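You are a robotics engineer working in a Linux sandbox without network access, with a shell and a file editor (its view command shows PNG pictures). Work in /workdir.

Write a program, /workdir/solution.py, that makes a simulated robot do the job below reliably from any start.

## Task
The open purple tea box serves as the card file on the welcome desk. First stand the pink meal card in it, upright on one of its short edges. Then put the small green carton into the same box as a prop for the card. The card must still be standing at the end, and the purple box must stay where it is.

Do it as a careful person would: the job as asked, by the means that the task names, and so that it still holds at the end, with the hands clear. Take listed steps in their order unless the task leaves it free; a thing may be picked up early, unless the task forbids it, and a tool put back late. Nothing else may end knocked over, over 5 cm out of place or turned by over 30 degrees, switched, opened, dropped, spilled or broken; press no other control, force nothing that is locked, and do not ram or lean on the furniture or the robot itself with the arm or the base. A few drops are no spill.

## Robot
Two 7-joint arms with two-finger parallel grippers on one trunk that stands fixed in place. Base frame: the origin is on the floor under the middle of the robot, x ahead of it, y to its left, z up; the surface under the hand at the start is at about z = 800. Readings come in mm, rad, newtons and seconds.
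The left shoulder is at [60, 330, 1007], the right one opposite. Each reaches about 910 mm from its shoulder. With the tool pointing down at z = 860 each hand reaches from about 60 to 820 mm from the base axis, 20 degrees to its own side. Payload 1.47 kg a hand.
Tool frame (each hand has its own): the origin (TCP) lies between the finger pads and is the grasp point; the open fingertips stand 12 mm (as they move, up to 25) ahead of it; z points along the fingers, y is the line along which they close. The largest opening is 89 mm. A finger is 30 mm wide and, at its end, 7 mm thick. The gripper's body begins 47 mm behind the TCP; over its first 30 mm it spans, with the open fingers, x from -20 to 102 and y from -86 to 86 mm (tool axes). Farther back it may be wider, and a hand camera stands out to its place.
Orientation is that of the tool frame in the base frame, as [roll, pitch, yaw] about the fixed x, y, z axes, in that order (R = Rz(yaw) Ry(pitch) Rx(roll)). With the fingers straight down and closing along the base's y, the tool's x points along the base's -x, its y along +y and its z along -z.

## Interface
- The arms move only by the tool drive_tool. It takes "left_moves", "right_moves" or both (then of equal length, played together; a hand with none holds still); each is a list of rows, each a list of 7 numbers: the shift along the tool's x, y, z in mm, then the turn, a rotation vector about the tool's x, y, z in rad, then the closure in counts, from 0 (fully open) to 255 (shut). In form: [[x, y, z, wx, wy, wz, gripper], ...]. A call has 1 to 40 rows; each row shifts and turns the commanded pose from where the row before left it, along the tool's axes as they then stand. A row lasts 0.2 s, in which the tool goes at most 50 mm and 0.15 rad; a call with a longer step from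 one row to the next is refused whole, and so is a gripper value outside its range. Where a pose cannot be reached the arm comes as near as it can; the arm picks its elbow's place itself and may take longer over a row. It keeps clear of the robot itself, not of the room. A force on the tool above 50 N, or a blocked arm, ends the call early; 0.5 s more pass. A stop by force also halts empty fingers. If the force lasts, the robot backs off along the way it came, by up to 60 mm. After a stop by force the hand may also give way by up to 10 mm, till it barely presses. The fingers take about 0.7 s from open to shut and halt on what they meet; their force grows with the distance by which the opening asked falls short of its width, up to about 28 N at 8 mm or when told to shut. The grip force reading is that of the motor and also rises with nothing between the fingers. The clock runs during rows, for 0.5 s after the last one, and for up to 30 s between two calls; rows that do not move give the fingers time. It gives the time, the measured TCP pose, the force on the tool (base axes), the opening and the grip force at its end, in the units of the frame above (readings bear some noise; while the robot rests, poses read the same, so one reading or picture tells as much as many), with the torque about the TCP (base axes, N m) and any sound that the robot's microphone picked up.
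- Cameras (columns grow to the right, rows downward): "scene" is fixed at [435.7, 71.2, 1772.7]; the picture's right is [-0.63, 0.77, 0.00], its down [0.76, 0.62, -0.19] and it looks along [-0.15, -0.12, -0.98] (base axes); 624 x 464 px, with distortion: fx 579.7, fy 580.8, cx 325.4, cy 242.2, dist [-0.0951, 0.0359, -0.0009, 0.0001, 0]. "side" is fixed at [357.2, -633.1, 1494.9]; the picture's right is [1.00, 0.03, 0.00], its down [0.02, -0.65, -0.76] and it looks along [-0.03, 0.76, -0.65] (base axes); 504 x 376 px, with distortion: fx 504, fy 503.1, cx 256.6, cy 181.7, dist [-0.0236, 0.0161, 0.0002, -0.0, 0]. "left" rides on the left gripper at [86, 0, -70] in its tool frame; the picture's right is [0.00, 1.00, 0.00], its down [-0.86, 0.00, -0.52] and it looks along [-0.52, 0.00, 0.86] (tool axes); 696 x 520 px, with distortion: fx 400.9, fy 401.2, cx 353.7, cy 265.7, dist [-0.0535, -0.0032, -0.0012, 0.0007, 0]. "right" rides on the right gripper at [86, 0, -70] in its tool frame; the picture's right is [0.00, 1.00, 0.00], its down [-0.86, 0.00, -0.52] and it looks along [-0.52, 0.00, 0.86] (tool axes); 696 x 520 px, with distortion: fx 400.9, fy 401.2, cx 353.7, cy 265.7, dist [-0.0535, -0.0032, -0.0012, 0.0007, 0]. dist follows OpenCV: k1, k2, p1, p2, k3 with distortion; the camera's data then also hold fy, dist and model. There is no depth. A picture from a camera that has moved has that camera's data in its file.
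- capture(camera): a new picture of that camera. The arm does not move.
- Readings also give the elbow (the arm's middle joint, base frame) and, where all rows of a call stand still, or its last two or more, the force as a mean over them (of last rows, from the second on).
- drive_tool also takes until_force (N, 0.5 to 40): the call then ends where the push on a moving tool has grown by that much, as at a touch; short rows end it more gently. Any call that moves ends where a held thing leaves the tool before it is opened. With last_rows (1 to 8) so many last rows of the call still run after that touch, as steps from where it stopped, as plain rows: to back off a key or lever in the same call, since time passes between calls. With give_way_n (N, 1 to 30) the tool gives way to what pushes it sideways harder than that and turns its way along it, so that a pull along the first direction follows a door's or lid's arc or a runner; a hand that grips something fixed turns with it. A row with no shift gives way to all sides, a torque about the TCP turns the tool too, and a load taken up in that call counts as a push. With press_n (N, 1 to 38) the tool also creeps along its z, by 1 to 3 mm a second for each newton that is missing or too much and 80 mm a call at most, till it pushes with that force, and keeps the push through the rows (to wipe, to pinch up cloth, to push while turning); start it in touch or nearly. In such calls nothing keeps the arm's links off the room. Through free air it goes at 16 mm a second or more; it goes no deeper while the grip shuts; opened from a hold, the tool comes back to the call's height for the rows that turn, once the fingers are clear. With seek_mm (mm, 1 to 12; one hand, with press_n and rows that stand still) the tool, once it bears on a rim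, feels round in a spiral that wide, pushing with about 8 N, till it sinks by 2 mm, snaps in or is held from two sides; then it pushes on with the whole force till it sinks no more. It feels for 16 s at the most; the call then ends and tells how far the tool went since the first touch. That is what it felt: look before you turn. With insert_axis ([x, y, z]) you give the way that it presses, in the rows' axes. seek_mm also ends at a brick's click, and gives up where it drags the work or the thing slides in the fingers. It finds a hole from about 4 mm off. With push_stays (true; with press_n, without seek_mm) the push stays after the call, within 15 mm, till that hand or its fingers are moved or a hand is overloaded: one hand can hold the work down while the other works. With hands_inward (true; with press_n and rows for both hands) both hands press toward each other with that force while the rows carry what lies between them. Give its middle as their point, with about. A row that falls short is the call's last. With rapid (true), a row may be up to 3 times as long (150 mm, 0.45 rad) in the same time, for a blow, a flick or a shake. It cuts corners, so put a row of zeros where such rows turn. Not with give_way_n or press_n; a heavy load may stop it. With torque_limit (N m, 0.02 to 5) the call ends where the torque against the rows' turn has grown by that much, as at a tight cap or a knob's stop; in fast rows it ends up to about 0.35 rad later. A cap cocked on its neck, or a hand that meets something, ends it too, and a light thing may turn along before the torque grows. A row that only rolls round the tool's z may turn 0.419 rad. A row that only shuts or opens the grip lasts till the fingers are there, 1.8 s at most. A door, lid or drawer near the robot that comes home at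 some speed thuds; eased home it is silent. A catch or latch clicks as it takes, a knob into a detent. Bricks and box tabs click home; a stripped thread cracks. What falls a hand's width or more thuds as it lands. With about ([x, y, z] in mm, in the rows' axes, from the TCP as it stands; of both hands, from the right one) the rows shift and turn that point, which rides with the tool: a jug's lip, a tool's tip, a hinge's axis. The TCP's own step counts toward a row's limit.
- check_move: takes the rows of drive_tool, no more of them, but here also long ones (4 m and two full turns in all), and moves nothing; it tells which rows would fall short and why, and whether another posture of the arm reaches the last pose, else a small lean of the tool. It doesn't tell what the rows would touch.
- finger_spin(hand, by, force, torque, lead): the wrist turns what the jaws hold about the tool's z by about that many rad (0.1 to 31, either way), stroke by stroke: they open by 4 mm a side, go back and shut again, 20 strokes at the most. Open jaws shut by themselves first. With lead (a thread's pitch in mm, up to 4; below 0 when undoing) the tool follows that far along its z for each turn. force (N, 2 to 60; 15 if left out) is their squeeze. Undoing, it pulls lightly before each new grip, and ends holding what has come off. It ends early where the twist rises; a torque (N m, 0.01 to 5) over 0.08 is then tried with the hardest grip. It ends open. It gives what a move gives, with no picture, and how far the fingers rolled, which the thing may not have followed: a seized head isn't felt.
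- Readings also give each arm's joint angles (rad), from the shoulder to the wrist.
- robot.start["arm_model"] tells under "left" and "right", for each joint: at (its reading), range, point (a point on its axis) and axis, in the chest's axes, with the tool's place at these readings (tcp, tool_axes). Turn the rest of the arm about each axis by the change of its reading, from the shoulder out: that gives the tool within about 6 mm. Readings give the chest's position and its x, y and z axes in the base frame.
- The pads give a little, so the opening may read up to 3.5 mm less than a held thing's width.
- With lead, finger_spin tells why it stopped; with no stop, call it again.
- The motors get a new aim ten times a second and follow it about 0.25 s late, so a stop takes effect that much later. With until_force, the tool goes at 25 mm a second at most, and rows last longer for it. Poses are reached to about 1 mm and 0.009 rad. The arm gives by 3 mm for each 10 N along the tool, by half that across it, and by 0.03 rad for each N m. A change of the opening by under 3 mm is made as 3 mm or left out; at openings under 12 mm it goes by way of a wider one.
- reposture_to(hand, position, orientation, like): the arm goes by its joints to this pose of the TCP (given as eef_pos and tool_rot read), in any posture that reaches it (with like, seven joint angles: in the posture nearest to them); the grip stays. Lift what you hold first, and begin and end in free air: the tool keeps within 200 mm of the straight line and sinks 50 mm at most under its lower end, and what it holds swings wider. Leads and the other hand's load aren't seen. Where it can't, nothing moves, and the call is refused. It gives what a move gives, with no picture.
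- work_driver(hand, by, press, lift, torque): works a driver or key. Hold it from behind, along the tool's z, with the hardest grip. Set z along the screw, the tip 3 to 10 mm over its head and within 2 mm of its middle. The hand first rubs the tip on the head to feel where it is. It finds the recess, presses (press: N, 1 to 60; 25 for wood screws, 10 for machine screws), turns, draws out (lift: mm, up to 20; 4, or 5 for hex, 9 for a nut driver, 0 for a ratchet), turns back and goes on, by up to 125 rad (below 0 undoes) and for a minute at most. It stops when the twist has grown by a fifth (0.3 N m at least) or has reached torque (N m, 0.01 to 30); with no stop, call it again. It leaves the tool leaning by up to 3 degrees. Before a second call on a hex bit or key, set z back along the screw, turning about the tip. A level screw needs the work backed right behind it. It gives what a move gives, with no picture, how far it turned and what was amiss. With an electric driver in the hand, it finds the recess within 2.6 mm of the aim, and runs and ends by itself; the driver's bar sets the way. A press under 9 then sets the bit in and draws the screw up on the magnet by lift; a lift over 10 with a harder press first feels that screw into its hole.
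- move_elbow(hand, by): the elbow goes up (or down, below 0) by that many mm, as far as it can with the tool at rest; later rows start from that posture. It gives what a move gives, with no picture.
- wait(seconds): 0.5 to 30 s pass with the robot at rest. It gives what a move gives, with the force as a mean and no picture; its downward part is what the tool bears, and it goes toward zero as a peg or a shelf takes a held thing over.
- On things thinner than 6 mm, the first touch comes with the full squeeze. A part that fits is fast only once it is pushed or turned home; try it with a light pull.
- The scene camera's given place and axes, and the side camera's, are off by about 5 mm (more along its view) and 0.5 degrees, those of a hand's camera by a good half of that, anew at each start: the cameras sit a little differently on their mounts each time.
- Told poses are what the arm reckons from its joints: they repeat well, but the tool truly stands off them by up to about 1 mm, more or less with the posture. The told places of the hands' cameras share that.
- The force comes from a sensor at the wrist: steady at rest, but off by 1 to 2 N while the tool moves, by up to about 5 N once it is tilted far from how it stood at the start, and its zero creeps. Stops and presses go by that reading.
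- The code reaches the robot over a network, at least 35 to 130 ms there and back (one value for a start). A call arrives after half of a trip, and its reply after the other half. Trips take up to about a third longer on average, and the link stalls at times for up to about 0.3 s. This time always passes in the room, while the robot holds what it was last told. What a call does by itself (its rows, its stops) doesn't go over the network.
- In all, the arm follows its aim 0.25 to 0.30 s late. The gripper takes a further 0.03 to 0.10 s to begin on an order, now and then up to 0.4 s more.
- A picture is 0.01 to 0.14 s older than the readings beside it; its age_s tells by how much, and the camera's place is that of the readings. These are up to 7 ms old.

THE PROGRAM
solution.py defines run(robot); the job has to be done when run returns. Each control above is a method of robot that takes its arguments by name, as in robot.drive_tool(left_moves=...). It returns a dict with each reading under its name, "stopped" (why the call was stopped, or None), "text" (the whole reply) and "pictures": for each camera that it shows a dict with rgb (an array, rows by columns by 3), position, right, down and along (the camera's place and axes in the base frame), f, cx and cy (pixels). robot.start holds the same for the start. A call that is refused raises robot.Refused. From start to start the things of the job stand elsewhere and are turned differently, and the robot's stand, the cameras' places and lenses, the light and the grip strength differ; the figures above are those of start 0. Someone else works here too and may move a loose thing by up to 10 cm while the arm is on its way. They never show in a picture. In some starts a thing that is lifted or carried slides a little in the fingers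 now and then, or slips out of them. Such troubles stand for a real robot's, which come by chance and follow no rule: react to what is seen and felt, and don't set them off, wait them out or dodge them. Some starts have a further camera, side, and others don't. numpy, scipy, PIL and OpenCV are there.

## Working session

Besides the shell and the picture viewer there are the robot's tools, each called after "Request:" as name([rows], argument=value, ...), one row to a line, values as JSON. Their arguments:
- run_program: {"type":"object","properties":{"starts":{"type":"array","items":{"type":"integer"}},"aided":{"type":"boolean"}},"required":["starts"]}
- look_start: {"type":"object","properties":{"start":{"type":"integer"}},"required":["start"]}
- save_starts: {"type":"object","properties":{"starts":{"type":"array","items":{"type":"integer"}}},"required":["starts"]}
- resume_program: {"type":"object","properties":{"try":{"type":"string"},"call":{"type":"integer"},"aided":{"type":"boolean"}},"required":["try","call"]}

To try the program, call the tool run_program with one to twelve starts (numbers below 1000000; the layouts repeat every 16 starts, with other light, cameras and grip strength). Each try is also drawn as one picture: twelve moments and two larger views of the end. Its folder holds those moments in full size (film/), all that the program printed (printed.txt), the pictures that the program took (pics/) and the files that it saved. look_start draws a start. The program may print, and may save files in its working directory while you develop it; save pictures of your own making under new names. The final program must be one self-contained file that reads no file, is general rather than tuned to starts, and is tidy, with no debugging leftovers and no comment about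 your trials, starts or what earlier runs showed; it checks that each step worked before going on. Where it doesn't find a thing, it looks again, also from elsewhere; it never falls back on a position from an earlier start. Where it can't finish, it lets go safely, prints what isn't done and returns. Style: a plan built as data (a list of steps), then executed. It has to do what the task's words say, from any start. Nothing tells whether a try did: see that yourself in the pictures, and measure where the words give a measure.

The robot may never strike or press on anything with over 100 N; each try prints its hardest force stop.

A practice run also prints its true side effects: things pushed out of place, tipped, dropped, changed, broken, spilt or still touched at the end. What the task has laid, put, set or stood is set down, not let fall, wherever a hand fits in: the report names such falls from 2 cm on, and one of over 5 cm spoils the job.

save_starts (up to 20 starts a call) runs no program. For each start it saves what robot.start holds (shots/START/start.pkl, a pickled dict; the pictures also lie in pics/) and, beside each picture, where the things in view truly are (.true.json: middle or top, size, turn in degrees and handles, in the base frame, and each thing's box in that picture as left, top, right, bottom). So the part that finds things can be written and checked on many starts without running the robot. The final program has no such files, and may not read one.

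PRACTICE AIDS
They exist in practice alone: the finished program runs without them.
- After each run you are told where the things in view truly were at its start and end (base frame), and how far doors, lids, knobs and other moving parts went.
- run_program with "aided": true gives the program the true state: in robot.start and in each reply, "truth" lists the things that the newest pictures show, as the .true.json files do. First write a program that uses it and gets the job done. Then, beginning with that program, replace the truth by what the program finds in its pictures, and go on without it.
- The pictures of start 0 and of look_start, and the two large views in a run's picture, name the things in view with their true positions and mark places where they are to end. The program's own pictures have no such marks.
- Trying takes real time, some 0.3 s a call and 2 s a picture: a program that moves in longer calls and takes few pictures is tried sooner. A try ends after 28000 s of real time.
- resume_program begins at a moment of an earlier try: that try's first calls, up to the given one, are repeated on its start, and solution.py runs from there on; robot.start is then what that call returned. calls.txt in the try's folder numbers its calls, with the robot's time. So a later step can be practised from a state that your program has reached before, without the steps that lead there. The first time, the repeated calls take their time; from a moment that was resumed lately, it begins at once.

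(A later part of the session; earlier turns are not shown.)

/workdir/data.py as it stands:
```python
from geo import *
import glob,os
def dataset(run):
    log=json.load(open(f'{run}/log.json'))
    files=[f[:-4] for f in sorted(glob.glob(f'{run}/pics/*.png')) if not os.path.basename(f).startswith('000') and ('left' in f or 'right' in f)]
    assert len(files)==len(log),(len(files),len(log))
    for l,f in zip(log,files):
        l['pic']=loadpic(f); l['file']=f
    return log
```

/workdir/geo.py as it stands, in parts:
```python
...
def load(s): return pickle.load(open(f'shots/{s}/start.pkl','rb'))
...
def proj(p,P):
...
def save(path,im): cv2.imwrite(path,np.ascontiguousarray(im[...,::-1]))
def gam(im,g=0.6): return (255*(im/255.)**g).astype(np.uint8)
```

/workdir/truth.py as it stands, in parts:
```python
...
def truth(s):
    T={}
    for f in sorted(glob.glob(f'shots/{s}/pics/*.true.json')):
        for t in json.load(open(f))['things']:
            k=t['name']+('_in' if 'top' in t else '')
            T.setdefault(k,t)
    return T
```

View /tmp/o4.png

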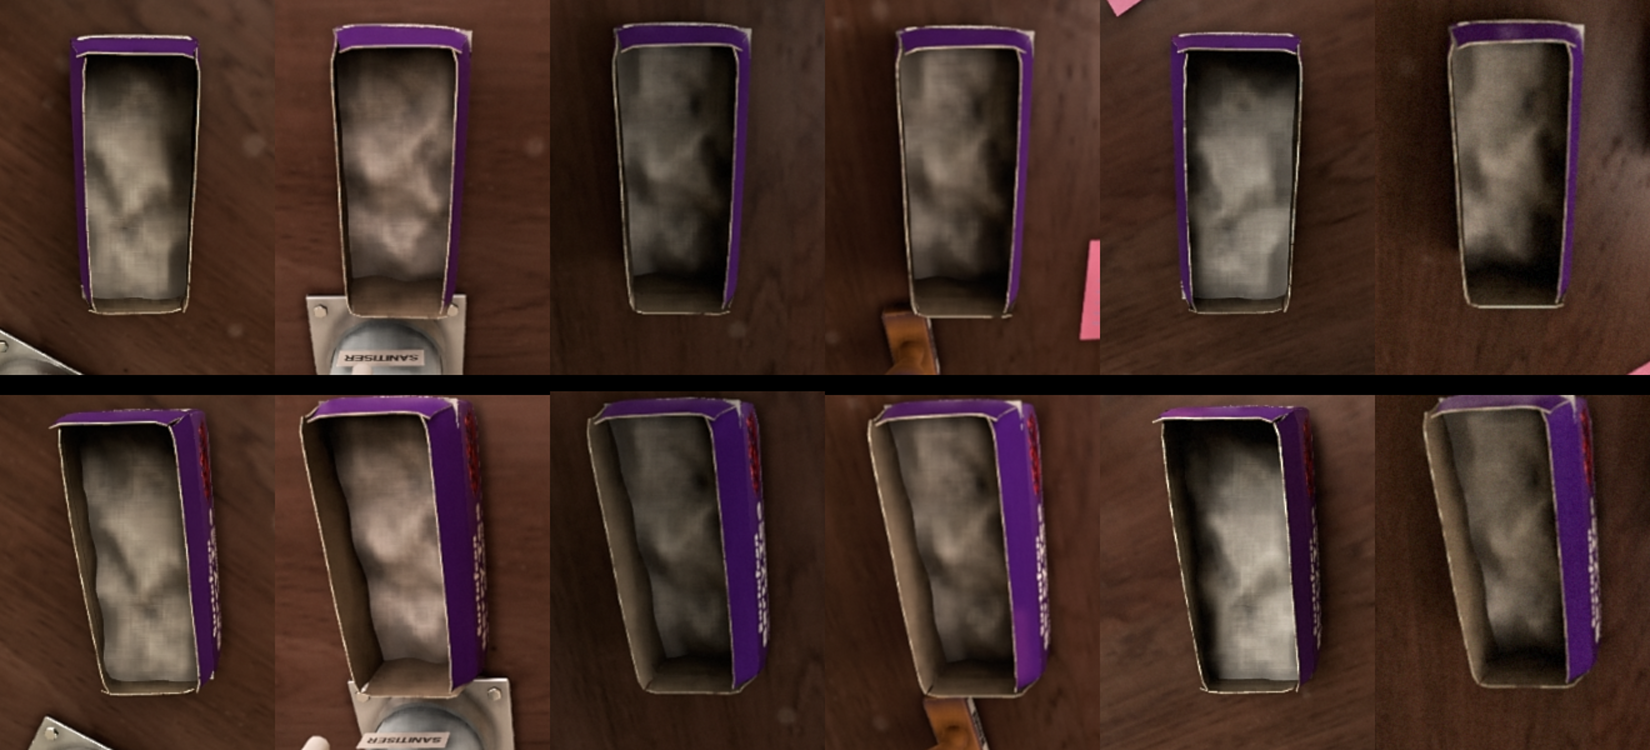

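```bash
cd /workdir; cat > t3.py <<'E'
from data import *; from truth import truth
np.set_printoptions(precision=2,suppress=True,linewidth=200)
S={k:[] for k in ('card','wood','purple','green','cardrel','arm')}
def ch(px): px=px.astype(float)+6; return np.c_[np.log(px[:,0]/px[:,1]),np.log(px[:,2]/px[:,1]),np.log(px.mean(1))]
def samp(p,P):
    uv=proj(p,P).round().astype(int); h,w=p['rgb'].shape[:2]; ok=(uv[:,0]>=0)&(uv[:,0]<w)&(uv[:,1]>=0)&(uv[:,1]<h); uv=uv[ok]
    return cv2.blur(p['rgb'],(3,3))[uv[:,1],uv[:,0]]
for s in range(16):
    d=load(s); T=truth(s)
    for cam,p in d['pictures'].items():
        c=np.array(T['meal card']['centre']); g=np.array([(x,y,0) for x in range(-25,26,5) for y in range(-25,26,5)])
        a=samp(p,c+g)
        w=ch(samp(p,np.array([(x,y,800) for x in range(310,700,10) for y in range(-300,300,10)]))); wm=np.median(w,0); S['wood'].append(wm)
        if len(a)>60:
            m=np.median(ch(a),0)
            if m[0]>.2 and m[2]>4.3: S['card'].append(m); S['cardrel'].append(m-wm)
        al=ch(cv2.blur(p['rgb'],(3,3)).reshape(-1,3))
        q=al[(al[:,1]>.45)&(al[:,0]>.2)]
        if len(q)>100: S['purple'].append(np.median(q,0))
        q=al[(al[:,0]<-.3)&(al[:,1]<-.25)]
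        if len(q)>100: S['green'].append(np.median(q,0))
for k,v in S.items():
    if v: print(k,len(v),*np.percentile(np.array(v),[0,10,50,90,100],axis=0).T)
E
python3 t3.py
```

```text
card 62 [0.37 0.46 0.57 0.63 0.65] [0.06 0.09 0.14 0.16 0.2 ] [4.43 4.87 5.   5.2  5.31]
wood 64 [0.35 0.42 0.47 0.52 0.56] [-0.48 -0.41 -0.34 -0.28 -0.24] [3.08 3.59 3.76 4.1  4.2 ]
purple 64 [0.76 0.84 0.99 1.08 1.12] [0.58 0.85 1.22 1.36 1.46] [2.83 3.43 3.92 4.18 4.46]
green 63 [-0.83 -0.68 -0.57 -0.47 -0.44] [-1.1  -1.   -0.86 -0.71 -0.63] [2.35 3.37 3.88 4.28 4.62]
cardrel 62 [-0.02  0.02  0.09  0.13  0.18] [0.38 0.42 0.48 0.53 0.57] [1.06 1.11 1.25 1.34 1.39]
```

```bash
cd /workdir && ls && ls src runs && cat src/a_head.py src/c_hand.py
```

```text
data.py
e1.py
e2.py
e3.py
e4.py
e5.py
e6.py
e7.py
e8.py
geo.py
kin.py
pics
runs
shots
solution.py
src
start0
t1.py
t2.py
t3.py
truth.py
xlib.py
runs:
002_start0
003_start0
004_start0
005_start0
006_start0
007_start0
008_start0
009_start0
010_start0
011_start0
012_start0
013_start0
013_start1
013_start10
013_start3
013_start6
013_start8

src:
a_head.py
c_hand.py
d1.py
"""Stands the meal card in the tea box and puts the green carton beside it as a prop.

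Lengths are in mm, angles in rad, forces in N. Poses are 4 x 4 matrices in the base frame.
"""
import itertools

import cv2
import numpy as np
from scipy.optimize import least_squares, minimize
from scipy.spatial.transform import Rotation

X, Y, Z = np.eye(3)
DEGREE = np.pi / 180

MAX_OPENING = 88.8
TRAVEL_HEIGHT = 240.0  # of the TCP over the desk


class Trouble(Exception):
    """A step did not work out; it may be tried again."""


# ---------------------------------------------------------------- geometry

def pose(position=(0, 0, 0), axes=np.eye(3)):
    matrix = np.eye(4)
    matrix[:3, :3], matrix[:3, 3] = axes, position
    return matrix


def shift(x=0.0, y=0.0, z=0.0):
    return pose((x, y, z))


def turn(axis, angle):
    return pose(axes=Rotation.from_rotvec(axis * angle).as_matrix())


def nudge(six):
    return pose(six[:3], Rotation.from_rotvec(six[3:]).as_matrix())


def inverse(matrix):
    return pose(-matrix[:3, :3].T @ matrix[:3, 3], matrix[:3, :3].T)


def apply(matrix, points):
    return np.asarray(points, float) @ matrix[:3, :3].T + matrix[:3, 3]


def rotation_between(a, b):
    """The rotation vector, in base axes, that takes pose a's axes to pose b's."""
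    return Rotation.from_matrix(b[:3, :3] @ a[:3, :3].T).as_rotvec()


def apart(a, b):
    """Distance and angle between two poses."""
    return np.linalg.norm(a[:3, 3] - b[:3, 3]), np.linalg.norm(rotation_between(a, b))


def heading(matrix):
    return np.arctan2(matrix[1, 0], matrix[0, 0])


def wrap(angle, period=2 * np.pi):
    return (angle + period / 2) % period - period / 2


def level(position, yaw):
    return pose(position) @ turn(Z, yaw)


def pointing_down(position, yaw):
    """A tool pose with the fingers down; the hand's camera looks toward yaw."""
    return level(position, yaw) @ turn(Y, np.pi)


def between(a, b, step, swing, long_way=False):
    """The poses that lead from a to b in even steps of at most step and swing."""
    rotation = rotation_between(a, b)
    if long_way:
        rotation *= 1 - 2 * np.pi / np.linalg.norm(rotation)
    way = b[:3, 3] - a[:3, 3]
    count = int(np.ceil(max(np.linalg.norm(way) / step, np.linalg.norm(rotation) / swing, 1)))
    return [pose(a[:3, 3] + way * part, Rotation.from_rotvec(rotation * part).as_matrix() @ a[:3, :3])
            for part in np.arange(1, count + 1) / count]


def lattice(xs, ys, zs):
    return np.array(list(itertools.product(xs, ys, zs)), float)


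def corners(size):
    return lattice(*[(-side / 2, side / 2) for side in size])


# ---------------------------------------------------------------- moving

class Link:
    """Calls the robot and keeps its newest readings."""

    def __init__(self, robot):
        self.robot, self.readings = robot, robot.start

    def call(self, control, **arguments):
        try:
            reply = getattr(self.robot, control)(**arguments)
        except self.robot.Refused as refusal:
            raise Trouble(f"{control} was refused: {refusal}") from None
        if "left_eef_pos" in reply:
            self.readings = reply
        return reply


class Hand:
    """One arm with its gripper and camera."""

    def __init__(self, link, name):
        self.link, self.name = link, name
        self.side = 1 if name == "left" else -1
        start = link.robot.start
        model = start["arm_model"][name]
        chest = pose(start["chest position"], np.array(start["chest axes"]).T)
        self.model_joints, self.joint_range = np.array(model["at"]), np.array(model["range"])
        self.joint_axes = np.array(model["axis"]) @ chest[:3, :3].T
        self.joint_axes /= np.linalg.norm(self.joint_axes, axis=1, keepdims=True)
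        self.joint_points = apply(chest, model["point"])
        self.model_tool = chest @ pose(model["tcp"], np.array(model["tool_axes"]).T)
        self.asked_opening = MAX_OPENING
        self.camera_error = np.eye(4)

    def reading(self, name):
        return np.array(self.link.readings[f"{self.name}_{name}"], float)

    @property
    def pose(self):
        return pose(self.reading("eef_pos"), Rotation.from_euler("xyz", self.reading("tool_rot")).as_matrix())

    @property
    def width(self):
        return float(self.reading("width"))

    def forward(self, joints):
        """The tool's pose and each joint's point and axis at these joint angles."""
        turns = Rotation.from_rotvec(self.joint_axes * (joints - self.model_joints)[:, None]).as_matrix()
        chain, points, axes = np.eye(4), [], []
        for point, axis, rotation in zip(self.joint_points, self.joint_axes, turns):
            points.append(chain[:3, :3] @ point + chain[:3, 3])
            axes.append(chain[:3, :3] @ axis)
            chain = chain @ pose(point - rotation @ point, rotation)
        return chain @ self.model_tool, np.array(points), np.array(axes)

    def rehearse(self, path, joints=None):
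        """Follows a path in thought, by the least joint motion, as the arm does.

        Gives the last joint angles and the ease of the path in rad: the least room to a
        joint's limit, lowered where the elbow sinks under the shoulder or a pose is missed.
        """
        joints = self.reading("joint angles") if joints is None else joints
        ease = []
        for goal in path:
            for _ in range(12):
                tool, points, axes = self.forward(joints)
                miss = np.r_[(goal[:3, 3] - tool[:3, 3]) / 300, rotation_between(tool, goal)]
                if np.linalg.norm(miss) < 3e-3:
                    break
                jacobian = np.vstack([np.cross(axes, tool[:3, 3] - points).T / 300, axes.T])
                change = jacobian.T @ np.linalg.solve(jacobian @ jacobian.T + 1e-3 * np.eye(6), miss)
                joints = joints + change * min(1, 0.3 / np.abs(change).max())
            else:
                return joints, -9.0
            room = np.minimum(joints - self.joint_range[:, 0], self.joint_range[:, 1] - joints).min()
            ease.append(min(room, (points[3, 2] - points[1, 2] - 40) / 200))
        return joints, min(ease[min(2, len(ease) - 1):])

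    def route(self, goal, start=None, joints=None, step=40.0):
        """The path to a goal, turning the way round that suits the joints, with its end joints and ease."""
        start = self.pose if start is None else start
        ways = (False, True) if apart(start, goal)[1] > 1.2 else (False,)
        paths = [between(start, goal, step, 0.13, long_way) for long_way in ways]
        options = [(path, *self.rehearse(path, joints)) for path in paths]
        return max(options, key=lambda option: min(option[2], 0.3))

    def rows(self, path, opening=None):
        closure = 255 * (1 - (self.asked_opening if opening is None else opening) / MAX_OPENING)
        steps = [inverse(a) @ b for a, b in zip([self.pose, *path], path)]
        return [[*map(float, step[:3, 3]), *map(float, rotation_between(np.eye(4), step)),
                 float(np.clip(closure, 0, 255))] for step in steps]

    def reaches(self, path, opening=None):
        """Asks the robot whether it can follow a path without meeting itself."""
        thinned = path[::-int(np.ceil(len(path) / 40))][::-1]
        reply = self.link.call("check_move", **{f"{self.name}_moves": self.rows(thinned, opening)})
        return "fall short" not in reply["text"]

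    def drive(self, path, **options):
        """Plays a path; gives the reason why it was stopped, or None."""
        rows = self.rows(path)
        for first in range(0, len(rows), 40):
            reply = self.link.call("drive_tool", **{f"{self.name}_moves": rows[first:first + 40]}, **options)
            if reply["stopped"]:
                return reply["stopped"]
        return None

    def move(self, goal, step=40.0, exact=False):
        """Moves through free air and makes sure that the hand arrives."""
        path, _, ease = self.route(goal, step=step)
        if ease < 0 or not self.reaches(path):
            raise Trouble(f"the {self.name} hand cannot get to {goal[:3, 3].round()}")
        stopped = self.drive(path)
        distance, angle = apart(self.pose, goal)
        if stopped or distance > 8 or angle > 0.06:
            raise Trouble(f"the {self.name} hand did not arrive: {stopped or 'it fell short'}")
        for _ in range(2 if exact else 0):
            distance, angle = apart(self.pose, goal)
            if distance + 100 * angle > 1.0:
                self.drive([goal])

    def feel(self, goal, force, step=3.0):
        """Moves gently toward a goal; tells whether something was touched on the way."""
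        stopped = self.drive(between(self.pose, goal, step, 0.02), until_force=force)
        if stopped and "as much as was asked" not in stopped:
            raise Trouble(f"the {self.name} hand was stopped: {stopped}")
        return bool(stopped)

    def grip(self, opening):
        self.asked_opening = opening
        self.drive([self.pose] * 2)

    def rise(self, height, step=25.0):
        lift = height - self.pose[2, 3]
        if lift > 5:
            self.move(shift(z=lift) @ self.pose, step)
```

```bash
cd /workdir && cat src/d1.py geo.py data.py truth.py && cat e4.py e8.py xlib.py
```

```text
def run(robot):
    import json
    link=Link(robot); L,R=Hand(link,'left'),Hand(link,'right')
    T={t['name']:t for t in robot.start['truth'] if 'centre' in t}
    log=[]
    def shot(h,tag):
        r=link.call('capture',camera=h.name); p=r['pictures'][h.name]
        log.append(dict(tag=tag,hand=h.name,pos=list(map(float,p['position'])),truth={t['name']:t for t in r['truth'] if 'centre' in t}))
    def park(h):
        h.rise(1040); h.move(pointing_down((330,360*h.side,1120),h.side*50*DEGREE))
    def go(h,p,yaw,tag):
        try:
            h.move(pointing_down(p,yaw)); shot(h,tag); print(tag,h.name,np.round(h.reading('joint angles'),2),h.reading('elbow'))
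        except Trouble as e: print(tag,'TROUBLE',e)
    park(R); shot(R,'park')
    for h in (L,R):
        c=T['meal card']['centre']
        for yaw,z in ((10,1010),(95,950),(180,980)):
            go(h,(c[0],c[1],z),h.side*yaw*DEGREE,'card')
        h.rise(1040)
        for n in ('tea box','stock cube box'):
            c=T[n]['centre']; y=wrap(T[n]['yaw']*DEGREE-h.side*65*DEGREE,np.pi)+h.side*65*DEGREE
            u=np.array([np.cos(y),np.sin(y),0]); v=np.cross(Z,u); c=np.array([c[0],c[1],1040.])
            if n=='tea box':
                go(h,c+u*17,y,'box'); go(h,c+u*30+v*70,y,'box'); go(h,c,y+h.side*np.pi/2,'box')
            elif h is R:
                go(h,c,y+h.side*.8,'carton'); go(h,c-u*29,y,'carton'); go(h,c-u*29-Z*110,y,'carton'); h.rise(1040)
        park(h); shot(h,'park')
    link.call('capture',camera='scene')
    json.dump(log,open('log.json','w'))
import numpy as np, cv2, pickle, json
def load(s): return pickle.load(open(f'shots/{s}/start.pkl','rb'))
def loadpic(path):
    p=json.load(open(path+'.json')); p={k:(np.array(v,float) if isinstance(v,list) else v) for k,v in p.items()}
    p['rgb']=cv2.imread(path+'.png')[...,::-1].copy(); return p
def proj(p,P):
    P=np.asarray(P,float); d=P-p['position']
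    z=d@p['along']; x=d@p['right']/z; y=d@p['down']/z
    k1,k2,p1,p2,k3=p.get('dist',[0]*5); r=x*x+y*y
    g=1+k1*r+k2*r*r+k3*r**3
    xd=x*g+2*p1*x*y+p2*(r+2*x*x); yd=y*g+p1*(r+2*y*y)+2*p2*x*y
    u=p['f']*xd+p['cx']; v=p.get('fy',p['f'])*yd+p['cy']
    bad=(z<1)|(r>2.0)
    return np.stack([np.where(bad,-1e4,u),np.where(bad,-1e4,v)],-1)
def ray(p,uv):
    K=np.array([[p['f'],0,p['cx']],[0,p['fy'],p['cy']],[0,0,1.]])
    n=cv2.undistortPoints(np.asarray(uv,float).reshape(-1,1,2),K,np.array(p['dist'],float)).reshape(-1,2)
    return n[:,:1]*p['right']+n[:,1:]*p['down']+p['along']
def onz(p,uv,z):
    r=ray(p,uv); return p['position']+r*((z-p['position'][2])/r[:,2:])
def ortho(p,z,x0,x1,y0,y1,s=1.0,grid=50):
    xs=np.arange(x1,x0,-s); ys=np.arange(y1,y0,-s)
    X,Y=np.meshgrid(xs,ys,indexing='ij')
    uv=proj(p,np.stack([X,Y,np.full_like(X,z)],-1)).astype(np.float32)
    im=cv2.remap(p['rgb'],uv[...,0],uv[...,1],cv2.INTER_LINEAR)
    if grid:
        for x in np.arange(np.ceil(x0/grid)*grid,x1,grid):
            r=int((x1-x)/s); im[min(r,len(xs)-1),::4]=(0,255,255); cv2.putText(im,str(int(x)),(0,r),0,.35,(255,255,0))
        for y in np.arange(np.ceil(y0/grid)*grid,y1,grid):
            c=int((y1-y)/s); im[::4,min(c,len(ys)-1)]=(0,255,255); cv2.putText(im,str(int(y)),(c,10),0,.35,(255,255,0))
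    return im
def save(path,im): cv2.imwrite(path,np.ascontiguousarray(im[...,::-1]))
def gam(im,g=0.6): return (255*(im/255.)**g).astype(np.uint8)
from geo import *
import glob,os
def dataset(run):
    log=json.load(open(f'{run}/log.json'))
    files=[f[:-4] for f in sorted(glob.glob(f'{run}/pics/*.png')) if not os.path.basename(f).startswith('000') and ('left' in f or 'right' in f)]
    assert len(files)==len(log),(len(files),len(log))
    for l,f in zip(log,files):
        l['pic']=loadpic(f); l['file']=f
    return log
import json,glob
def truth(s):
    T={}
    for f in sorted(glob.glob(f'shots/{s}/pics/*.true.json')):
        for t in json.load(open(f))['things']:
            k=t['name']+('_in' if 'top' in t else '')
            T.setdefault(k,t)
    return T
def run(robot):
    b=B(robot); h='left'
    def card():
        b.cap('scene'); t=b.truth['meal card']; b.tr('meal card'); return np.array(t['centre'][:2]),rad(t['yaw'])
    wrap=lambda a:(a+np.pi/2)%np.pi-np.pi/2
    edge=250; psi=rad(27)
    b.go('right',[380,-260,960],lookR([-.1,.75,-.65],[-1,0,0]),tag='watch')
    C,yaw=card(); d=(psi-yaw)%np.pi
    y0=wrap(yaw+np.pi/2)
    b.go(h,[*C,850],downR(psi+np.pi/2-d),tag='above')
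    b.go(h,[*C,800],step=4,until_force=3,tag='touch')
    b.upd(robot.drive_tool(left_moves=[[0,0,0,0,0,0,0]]*3,press_n=6))
    p,R=b.pose(h)
    b.go(h,[edge+80,120,p[2]],Rot.from_euler('z',d*1.12).as_matrix()@R,step=5,turn=.05,press_n=6,tag='turn')
    p,R=b.pose(h); b.go(h,p+[0,0,60]); b.cap('right')
    C,yaw=card(); psi=wrap(yaw); u=np.array([np.cos(psi),np.sin(psi)])
    b.go(h,[*(C+u*15),850],downR(psi),g=cnt(25),tag='above')
    b.go(h,[*(C+u*15),810],step=4,until_force=3,tag='touch')
    b.upd(robot.drive_tool(left_moves=[[0,0,0,0,0,0,b.g[h]]]*3,press_n=8))
    p,R=b.pose(h); goal=np.array([edge+(63.5-45)*u[0],100])
    b.go(h,[*(p[:2]+(goal-C)*1.05),p[2]],step=5,press_n=8,tag='slide')
    p,R=b.pose(h); b.go(h,p+[0,0,60]); b.cap('right')
    C,yaw=card(); psi=wrap(yaw); u=np.array([np.cos(psi),np.sin(psi),0])
    al=rad(12); R=pickR(psi,al,True); z=R[:,2]
    far=np.array([*C,801])+u*63.5
    final=far-z*(127-28+25)
    low=final-[0,0,17]
    b.go(h,low-u*40+[0,0,70],R,g=cnt(36),tag='pre')
    b.go(h,low-u*40,tag='pre2'); b.cap('right'); b.cap('left')
    b.go(h,low,step=6,until_force=4,tag='in'); b.cap('right'); b.cap('left'); card()
    b.go(h,final-[0,0,2],step=4,g=cnt(16),tag='raise'); b.cap('right'); card()
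    b.grip(h,255,2); b.cap('right'); card()
    b.go(h,final+[0,0,100],step=20,tag='lift'); card()
    b.go(h,[330,100,1060],downR(0),tag="down"); b.cap('right'); card()
    t=b.truth['tea box']; by=wrap(rad(t['yaw'])); Bc=np.array(t['centre'][:2])
    b.go(h,[*Bc,1040],downR(by),tag='over'); b.cap('right'); b.cap('left'); card()
    r=b.go(h,[*Bc,915],step=4,until_force=2,tag='floor'); b.cap('right'); b.cap('left'); card(); b.tr('tea box')
def run(robot):
    b=B(robot); h='left'; b.g[h]=255
    import io,contextlib
    def quiet(*a,**k):
        with contextlib.redirect_stdout(io.StringIO()): return b.go(*a,**k)
    def box(n='tea box'):
        b.cap(h); t=b.truth[n]; y=rad(t['yaw']); u=np.array([np.cos(y),np.sin(y),0]); return np.array([*t['centre'][:2],0]),y,u,np.array([-u[1],u[0],0])
    Z=np.array([0,0,1.])
    p,R=b.pose(h); L=p[2]-803
    C,y,u,v=box()
    quiet(h,C+Z*(p[2]+3),step=3)
    th=rad(7); R=lookR(-Z*np.cos(th)-v*np.sin(th),-u); foot=C+u*17+v*17+Z*803
    quiet(h,foot+Z*3-R[:,2]*L,R,step=3,turn=.02)
    quiet(h,foot-Z*4-R[:,2]*L,step=1,until_force=1.5,tag='floor')
    b.grip(h,cnt(20),2)
    quiet(h,b.pose(h)[0]-R[:,2]*60,step=10); box(); b.tr('meal card','tea box')
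    quiet(h,C+Z*1050,downR(y)); quiet(h,[380,250,1100],downR(0),g=0)
    h='right'
    quiet(h,[400,-200,1050],downR(0))
    K,ky,ku,kv=box('stock cube box')
    G=K-ku*29
    quiet(h,G+Z*960,downR(ky),g=cnt(44)); b.cap(h)
    quiet(h,G+Z*(872-12+25.4),step=5); b.cap(h)
    for w in (27,24,21):
        b.grip(h,cnt(w),3)
    b.cap(h); b.tr('stock cube box')
    b.go(h,G+Z*990,step=15); box(); b.tr('stock cube box')
    b.upd(robot.wait(seconds=2)); print(b.last['right_mean force'],b.last['right_wrist_torque'])
    T=C-u*39+v*1
    b.go(h,T+Z*990,downR(y)); box(); b.tr('stock cube box','meal card')
    b.go(h,T+Z*(869.5+25.4),step=4,until_force=2); box(); b.tr('stock cube box','meal card','tea box')
    b.grip(h,cnt(29),2); box(); b.tr('stock cube box','meal card','tea box')
    b.go(h,T+Z*1000,step=8); box(); b.tr('stock cube box','meal card','tea box')
    b.upd(robot.wait(seconds=30)); box(); b.tr('stock cube box','meal card','tea box')
import numpy as np, cv2, pickle
from scipy.spatial.transform import Rotation as Rot
np.set_printoptions(precision=2,suppress=True,linewidth=200)
def pickR(psi,alpha,camleft):
    z=np.array([np.cos(psi)*np.cos(alpha),np.sin(psi)*np.cos(alpha),-np.sin(alpha)])
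    x=np.array([-np.sin(psi),np.cos(psi),0])*(1 if camleft else -1)
    return np.c_[x,np.cross(z,x),z]
def downR(yaw):
    x=-np.array([np.cos(yaw),np.sin(yaw),0]); z=np.array([0,0,-1.])
    return np.c_[x,np.cross(z,x),z]
def lookR(z,xhint):
    z=np.array(z,float); z/=np.linalg.norm(z); x=np.array(xhint,float); x-=z*(x@z); x/=np.linalg.norm(x); return np.c_[x,np.cross(z,x),z]
rad=np.radians
class B:
    def __init__(s,robot):
        s.r=robot; s.last=robot.start; s.g={h:float(np.clip((88.8-s.last[h+'_width'])/88.8*255,0,255)) for h in('left','right')}; s.truth={}; s.upd(robot.start)
    def upd(s,r):
        if 'left_eef_pos' in r: s.last=r
        for t in r.get('truth',[]) or []:
            s.truth[t['name']+('_in' if 'top' in t else '')]=t
        return r
    def pose(s,h): return np.array(s.last[h+'_eef_pos'],float),Rot.from_euler('xyz',s.last[h+'_tool_rot']).as_matrix()
    def rows(s,h,way,step=40,turn=.12,g=None):
        p,R=s.pose(h); out=[]
        if g is not None: s.g[h]=g
        for p1,R1 in way:
            p1=np.array(p1,float); R1=R if R1 is None else R1
            rv=Rot.from_matrix(R.T@R1).as_rotvec()
            n=max(1,int(np.ceil(max(np.linalg.norm(p1-p)/step,np.linalg.norm(rv)/turn))))
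            d=(p1-p)/n; dR=Rot.from_rotvec(rv/n).as_matrix()
            for i in range(n):
                out.append([*map(float,R.T@d),*map(float,rv/n),s.g[h]]); R=R@dR
            p=p1
        return out
    def go(s,h,p,R=None,step=40,turn=.12,g=None,tag='',**k):
        rows=s.rows(h,[(p,R)],step,turn,g)
        for i in range(0,len(rows),40):
            r=s.upd(s.r.drive_tool(**{h+'_moves':rows[i:i+40]},**k))
            if r['stopped']: break
        s.say(h,tag,p)
        if not k and np.linalg.norm(s.pose(h)[0]-p)>8: raise RuntimeError('short')
        return r
    def say(s,h,tag,p=None):
        r=s.last
        print(tag,h,'t',r['clock'],'pos',r[h+'_eef_pos'],'' if p is None else 'err %s'%(np.array(r[h+'_eef_pos'])-p),'F',r[h+'_ft_force'],'w',r[h+'_width'],'gf',r[h+'_grasp_force'],'STOP '+str(r['stopped'])[:70] if r['stopped'] else '')
    def grip(s,h,g,n=1,tag='grip'):
        s.g[h]=g; r=s.upd(s.r.drive_tool(**{h+'_moves':[[0,0,0,0,0,0,g]]*n})); s.say(h,tag); return r
    def cap(s,c):
        r=s.upd(s.r.capture(camera=c)); return r['pictures'][c]
    def tr(s,*names):
        for n in names:
            t=s.truth.get(n); print('   truth',n,t and [t.get(k) for k in('centre','yaw','tilt','foot_top_z')])
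def cnt(w): return float(np.clip((88.8-w)/88.8*255,0,255))
```

View /workdir/start0/pics/000_scene.png

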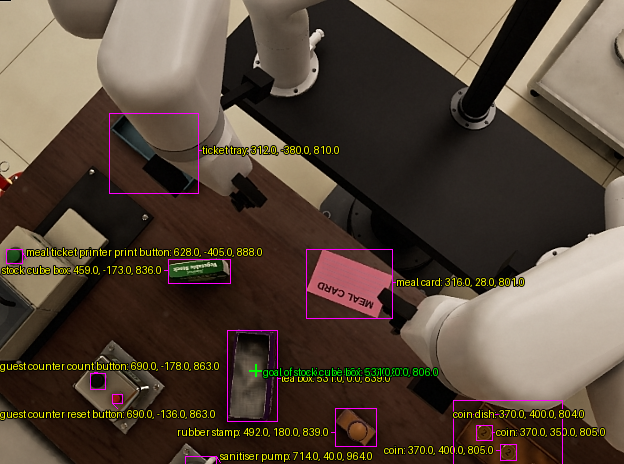

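```bash
cd /workdir && python -c "
from data import *
D=dataset('runs/013_start0')
for i,d in enumerate(D): print(i,d['tag'],d['hand'],d['file'],np.round(d['pos']))
print(D[1]['truth']['meal card']); print(D[4]['truth']['tea box']); print(D[1]['pic'].keys())
ims=[cv2.resize(d['pic']['rgb'],None,fx=.5,fy=.5,interpolation=cv2.INTER_AREA) for d in D]
while len(ims)%5: ims.append(ims[0]*0)
save('pics/ds0.png',gam(np.vstack([np.hstack(ims[i:i+5]) for i in range(0,len(ims),5)]),.8))
"; nproc; python -c "
import pickle; s=pickle.load(open('/workdir/shots/0/start.pkl','rb')); print(s.keys()); print({k:(v if k!='rgb' else v.shape) for k,v in s['pictures']['left'].items()})"
```

```text
0 park right runs/013_start0/pics/003_right [ 274. -296. 1189.]
1 card left runs/013_start0/pics/006_left [ 230.   12. 1079.]
2 card left runs/013_start0/pics/010_left [ 325.  -57. 1019.]
3 card left runs/013_start0/pics/013_left [ 402.   29. 1050.]
4 box left runs/013_start0/pics/019_left [ 475.  -42. 1109.]
5 box left runs/013_start0/pics/023_left [ 444.   25. 1110.]
6 box left runs/013_start0/pics/026_left [ 582.  -70. 1111.]
7 park left runs/013_start0/pics/030_left [ 275.  295. 1189.]
8 card right runs/013_start0/pics/033_right [ 232.   41. 1080.]
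9 card right runs/013_start0/pics/037_right [ 322.  114. 1020.]
10 card right runs/013_start0/pics/040_right [ 401.   29. 1049.]
11 box right runs/013_start0/pics/046_right [ 586.   39. 1109.]
12 box right runs/013_start0/pics/049_right [ 616.  -26. 1109.]
13 box right runs/013_start0/pics/053_right [ 580.  -69. 1110.]
14 carton right runs/013_start0/pics/056_right [ 458.  -88. 1110.]
15 carton right runs/013_start0/pics/060_right [ 377.  -94. 1110.]
16 carton right runs/013_start0/pics/063_right [376. -95. 999.]
17 park right runs/013_start0/pics/069_right [ 276. -295. 1190.]
{'name': 'meal card', 'centre': [316.0, 28.0, 801.0], 'size': [127.0, 76.0, 2.0], 'yaw': -72.0, 'tilt': 0, 'foot_top_z': [800.0, 802.0]}
{'name': 'tea box', 'centre': [531.0, 0.0, 839.0], 'size': [140.0, 66.0, 78.0], 'yaw': 35.0, 'tilt': 0, 'foot_top_z': [800.0, 878.0]}
dict_keys(['position', 'right', 'down', 'along', 'f', 'cx', 'cy', 'fy', 'dist', 'model', 'age_s', 'rgb'])
2
dict_keys(['stopped', 'text', 'clock', 'left_eef_pos', 'left_tool_rot', 'left_ft_force', 'left_wrist_torque', 'left_width', 'left_grasp_force', 'left_joint angles', 'left_elbow', 'right_eef_pos', 'right_tool_rot', 'right_ft_force', 'right_wrist_torque', 'right_width', 'right_grasp_force', 'right_joint angles', 'right_elbow', 'chest position', 'chest axes', 'pictures', 'arm_model'])
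{'position': array([ 271.4,  158.6, 1230.6]), 'right': array([-1.2e-03,  1.0e+00,  1.0e-04]), 'down': array([0.8565, 0.0009, 0.5162]), 'along': array([ 5.162e-01,  7.000e-04, -8.565e-01]), 'f': 400.9, 'cx': 353.7, 'cy': 265.7, 'fy': 401.2, 'dist': array([-0.0535, -0.0032, -0.0012,  0.0007,  0.    ]), 'model': 'radial', 'age_s': 0.087, 'rgb': (520, 696, 3)}
```

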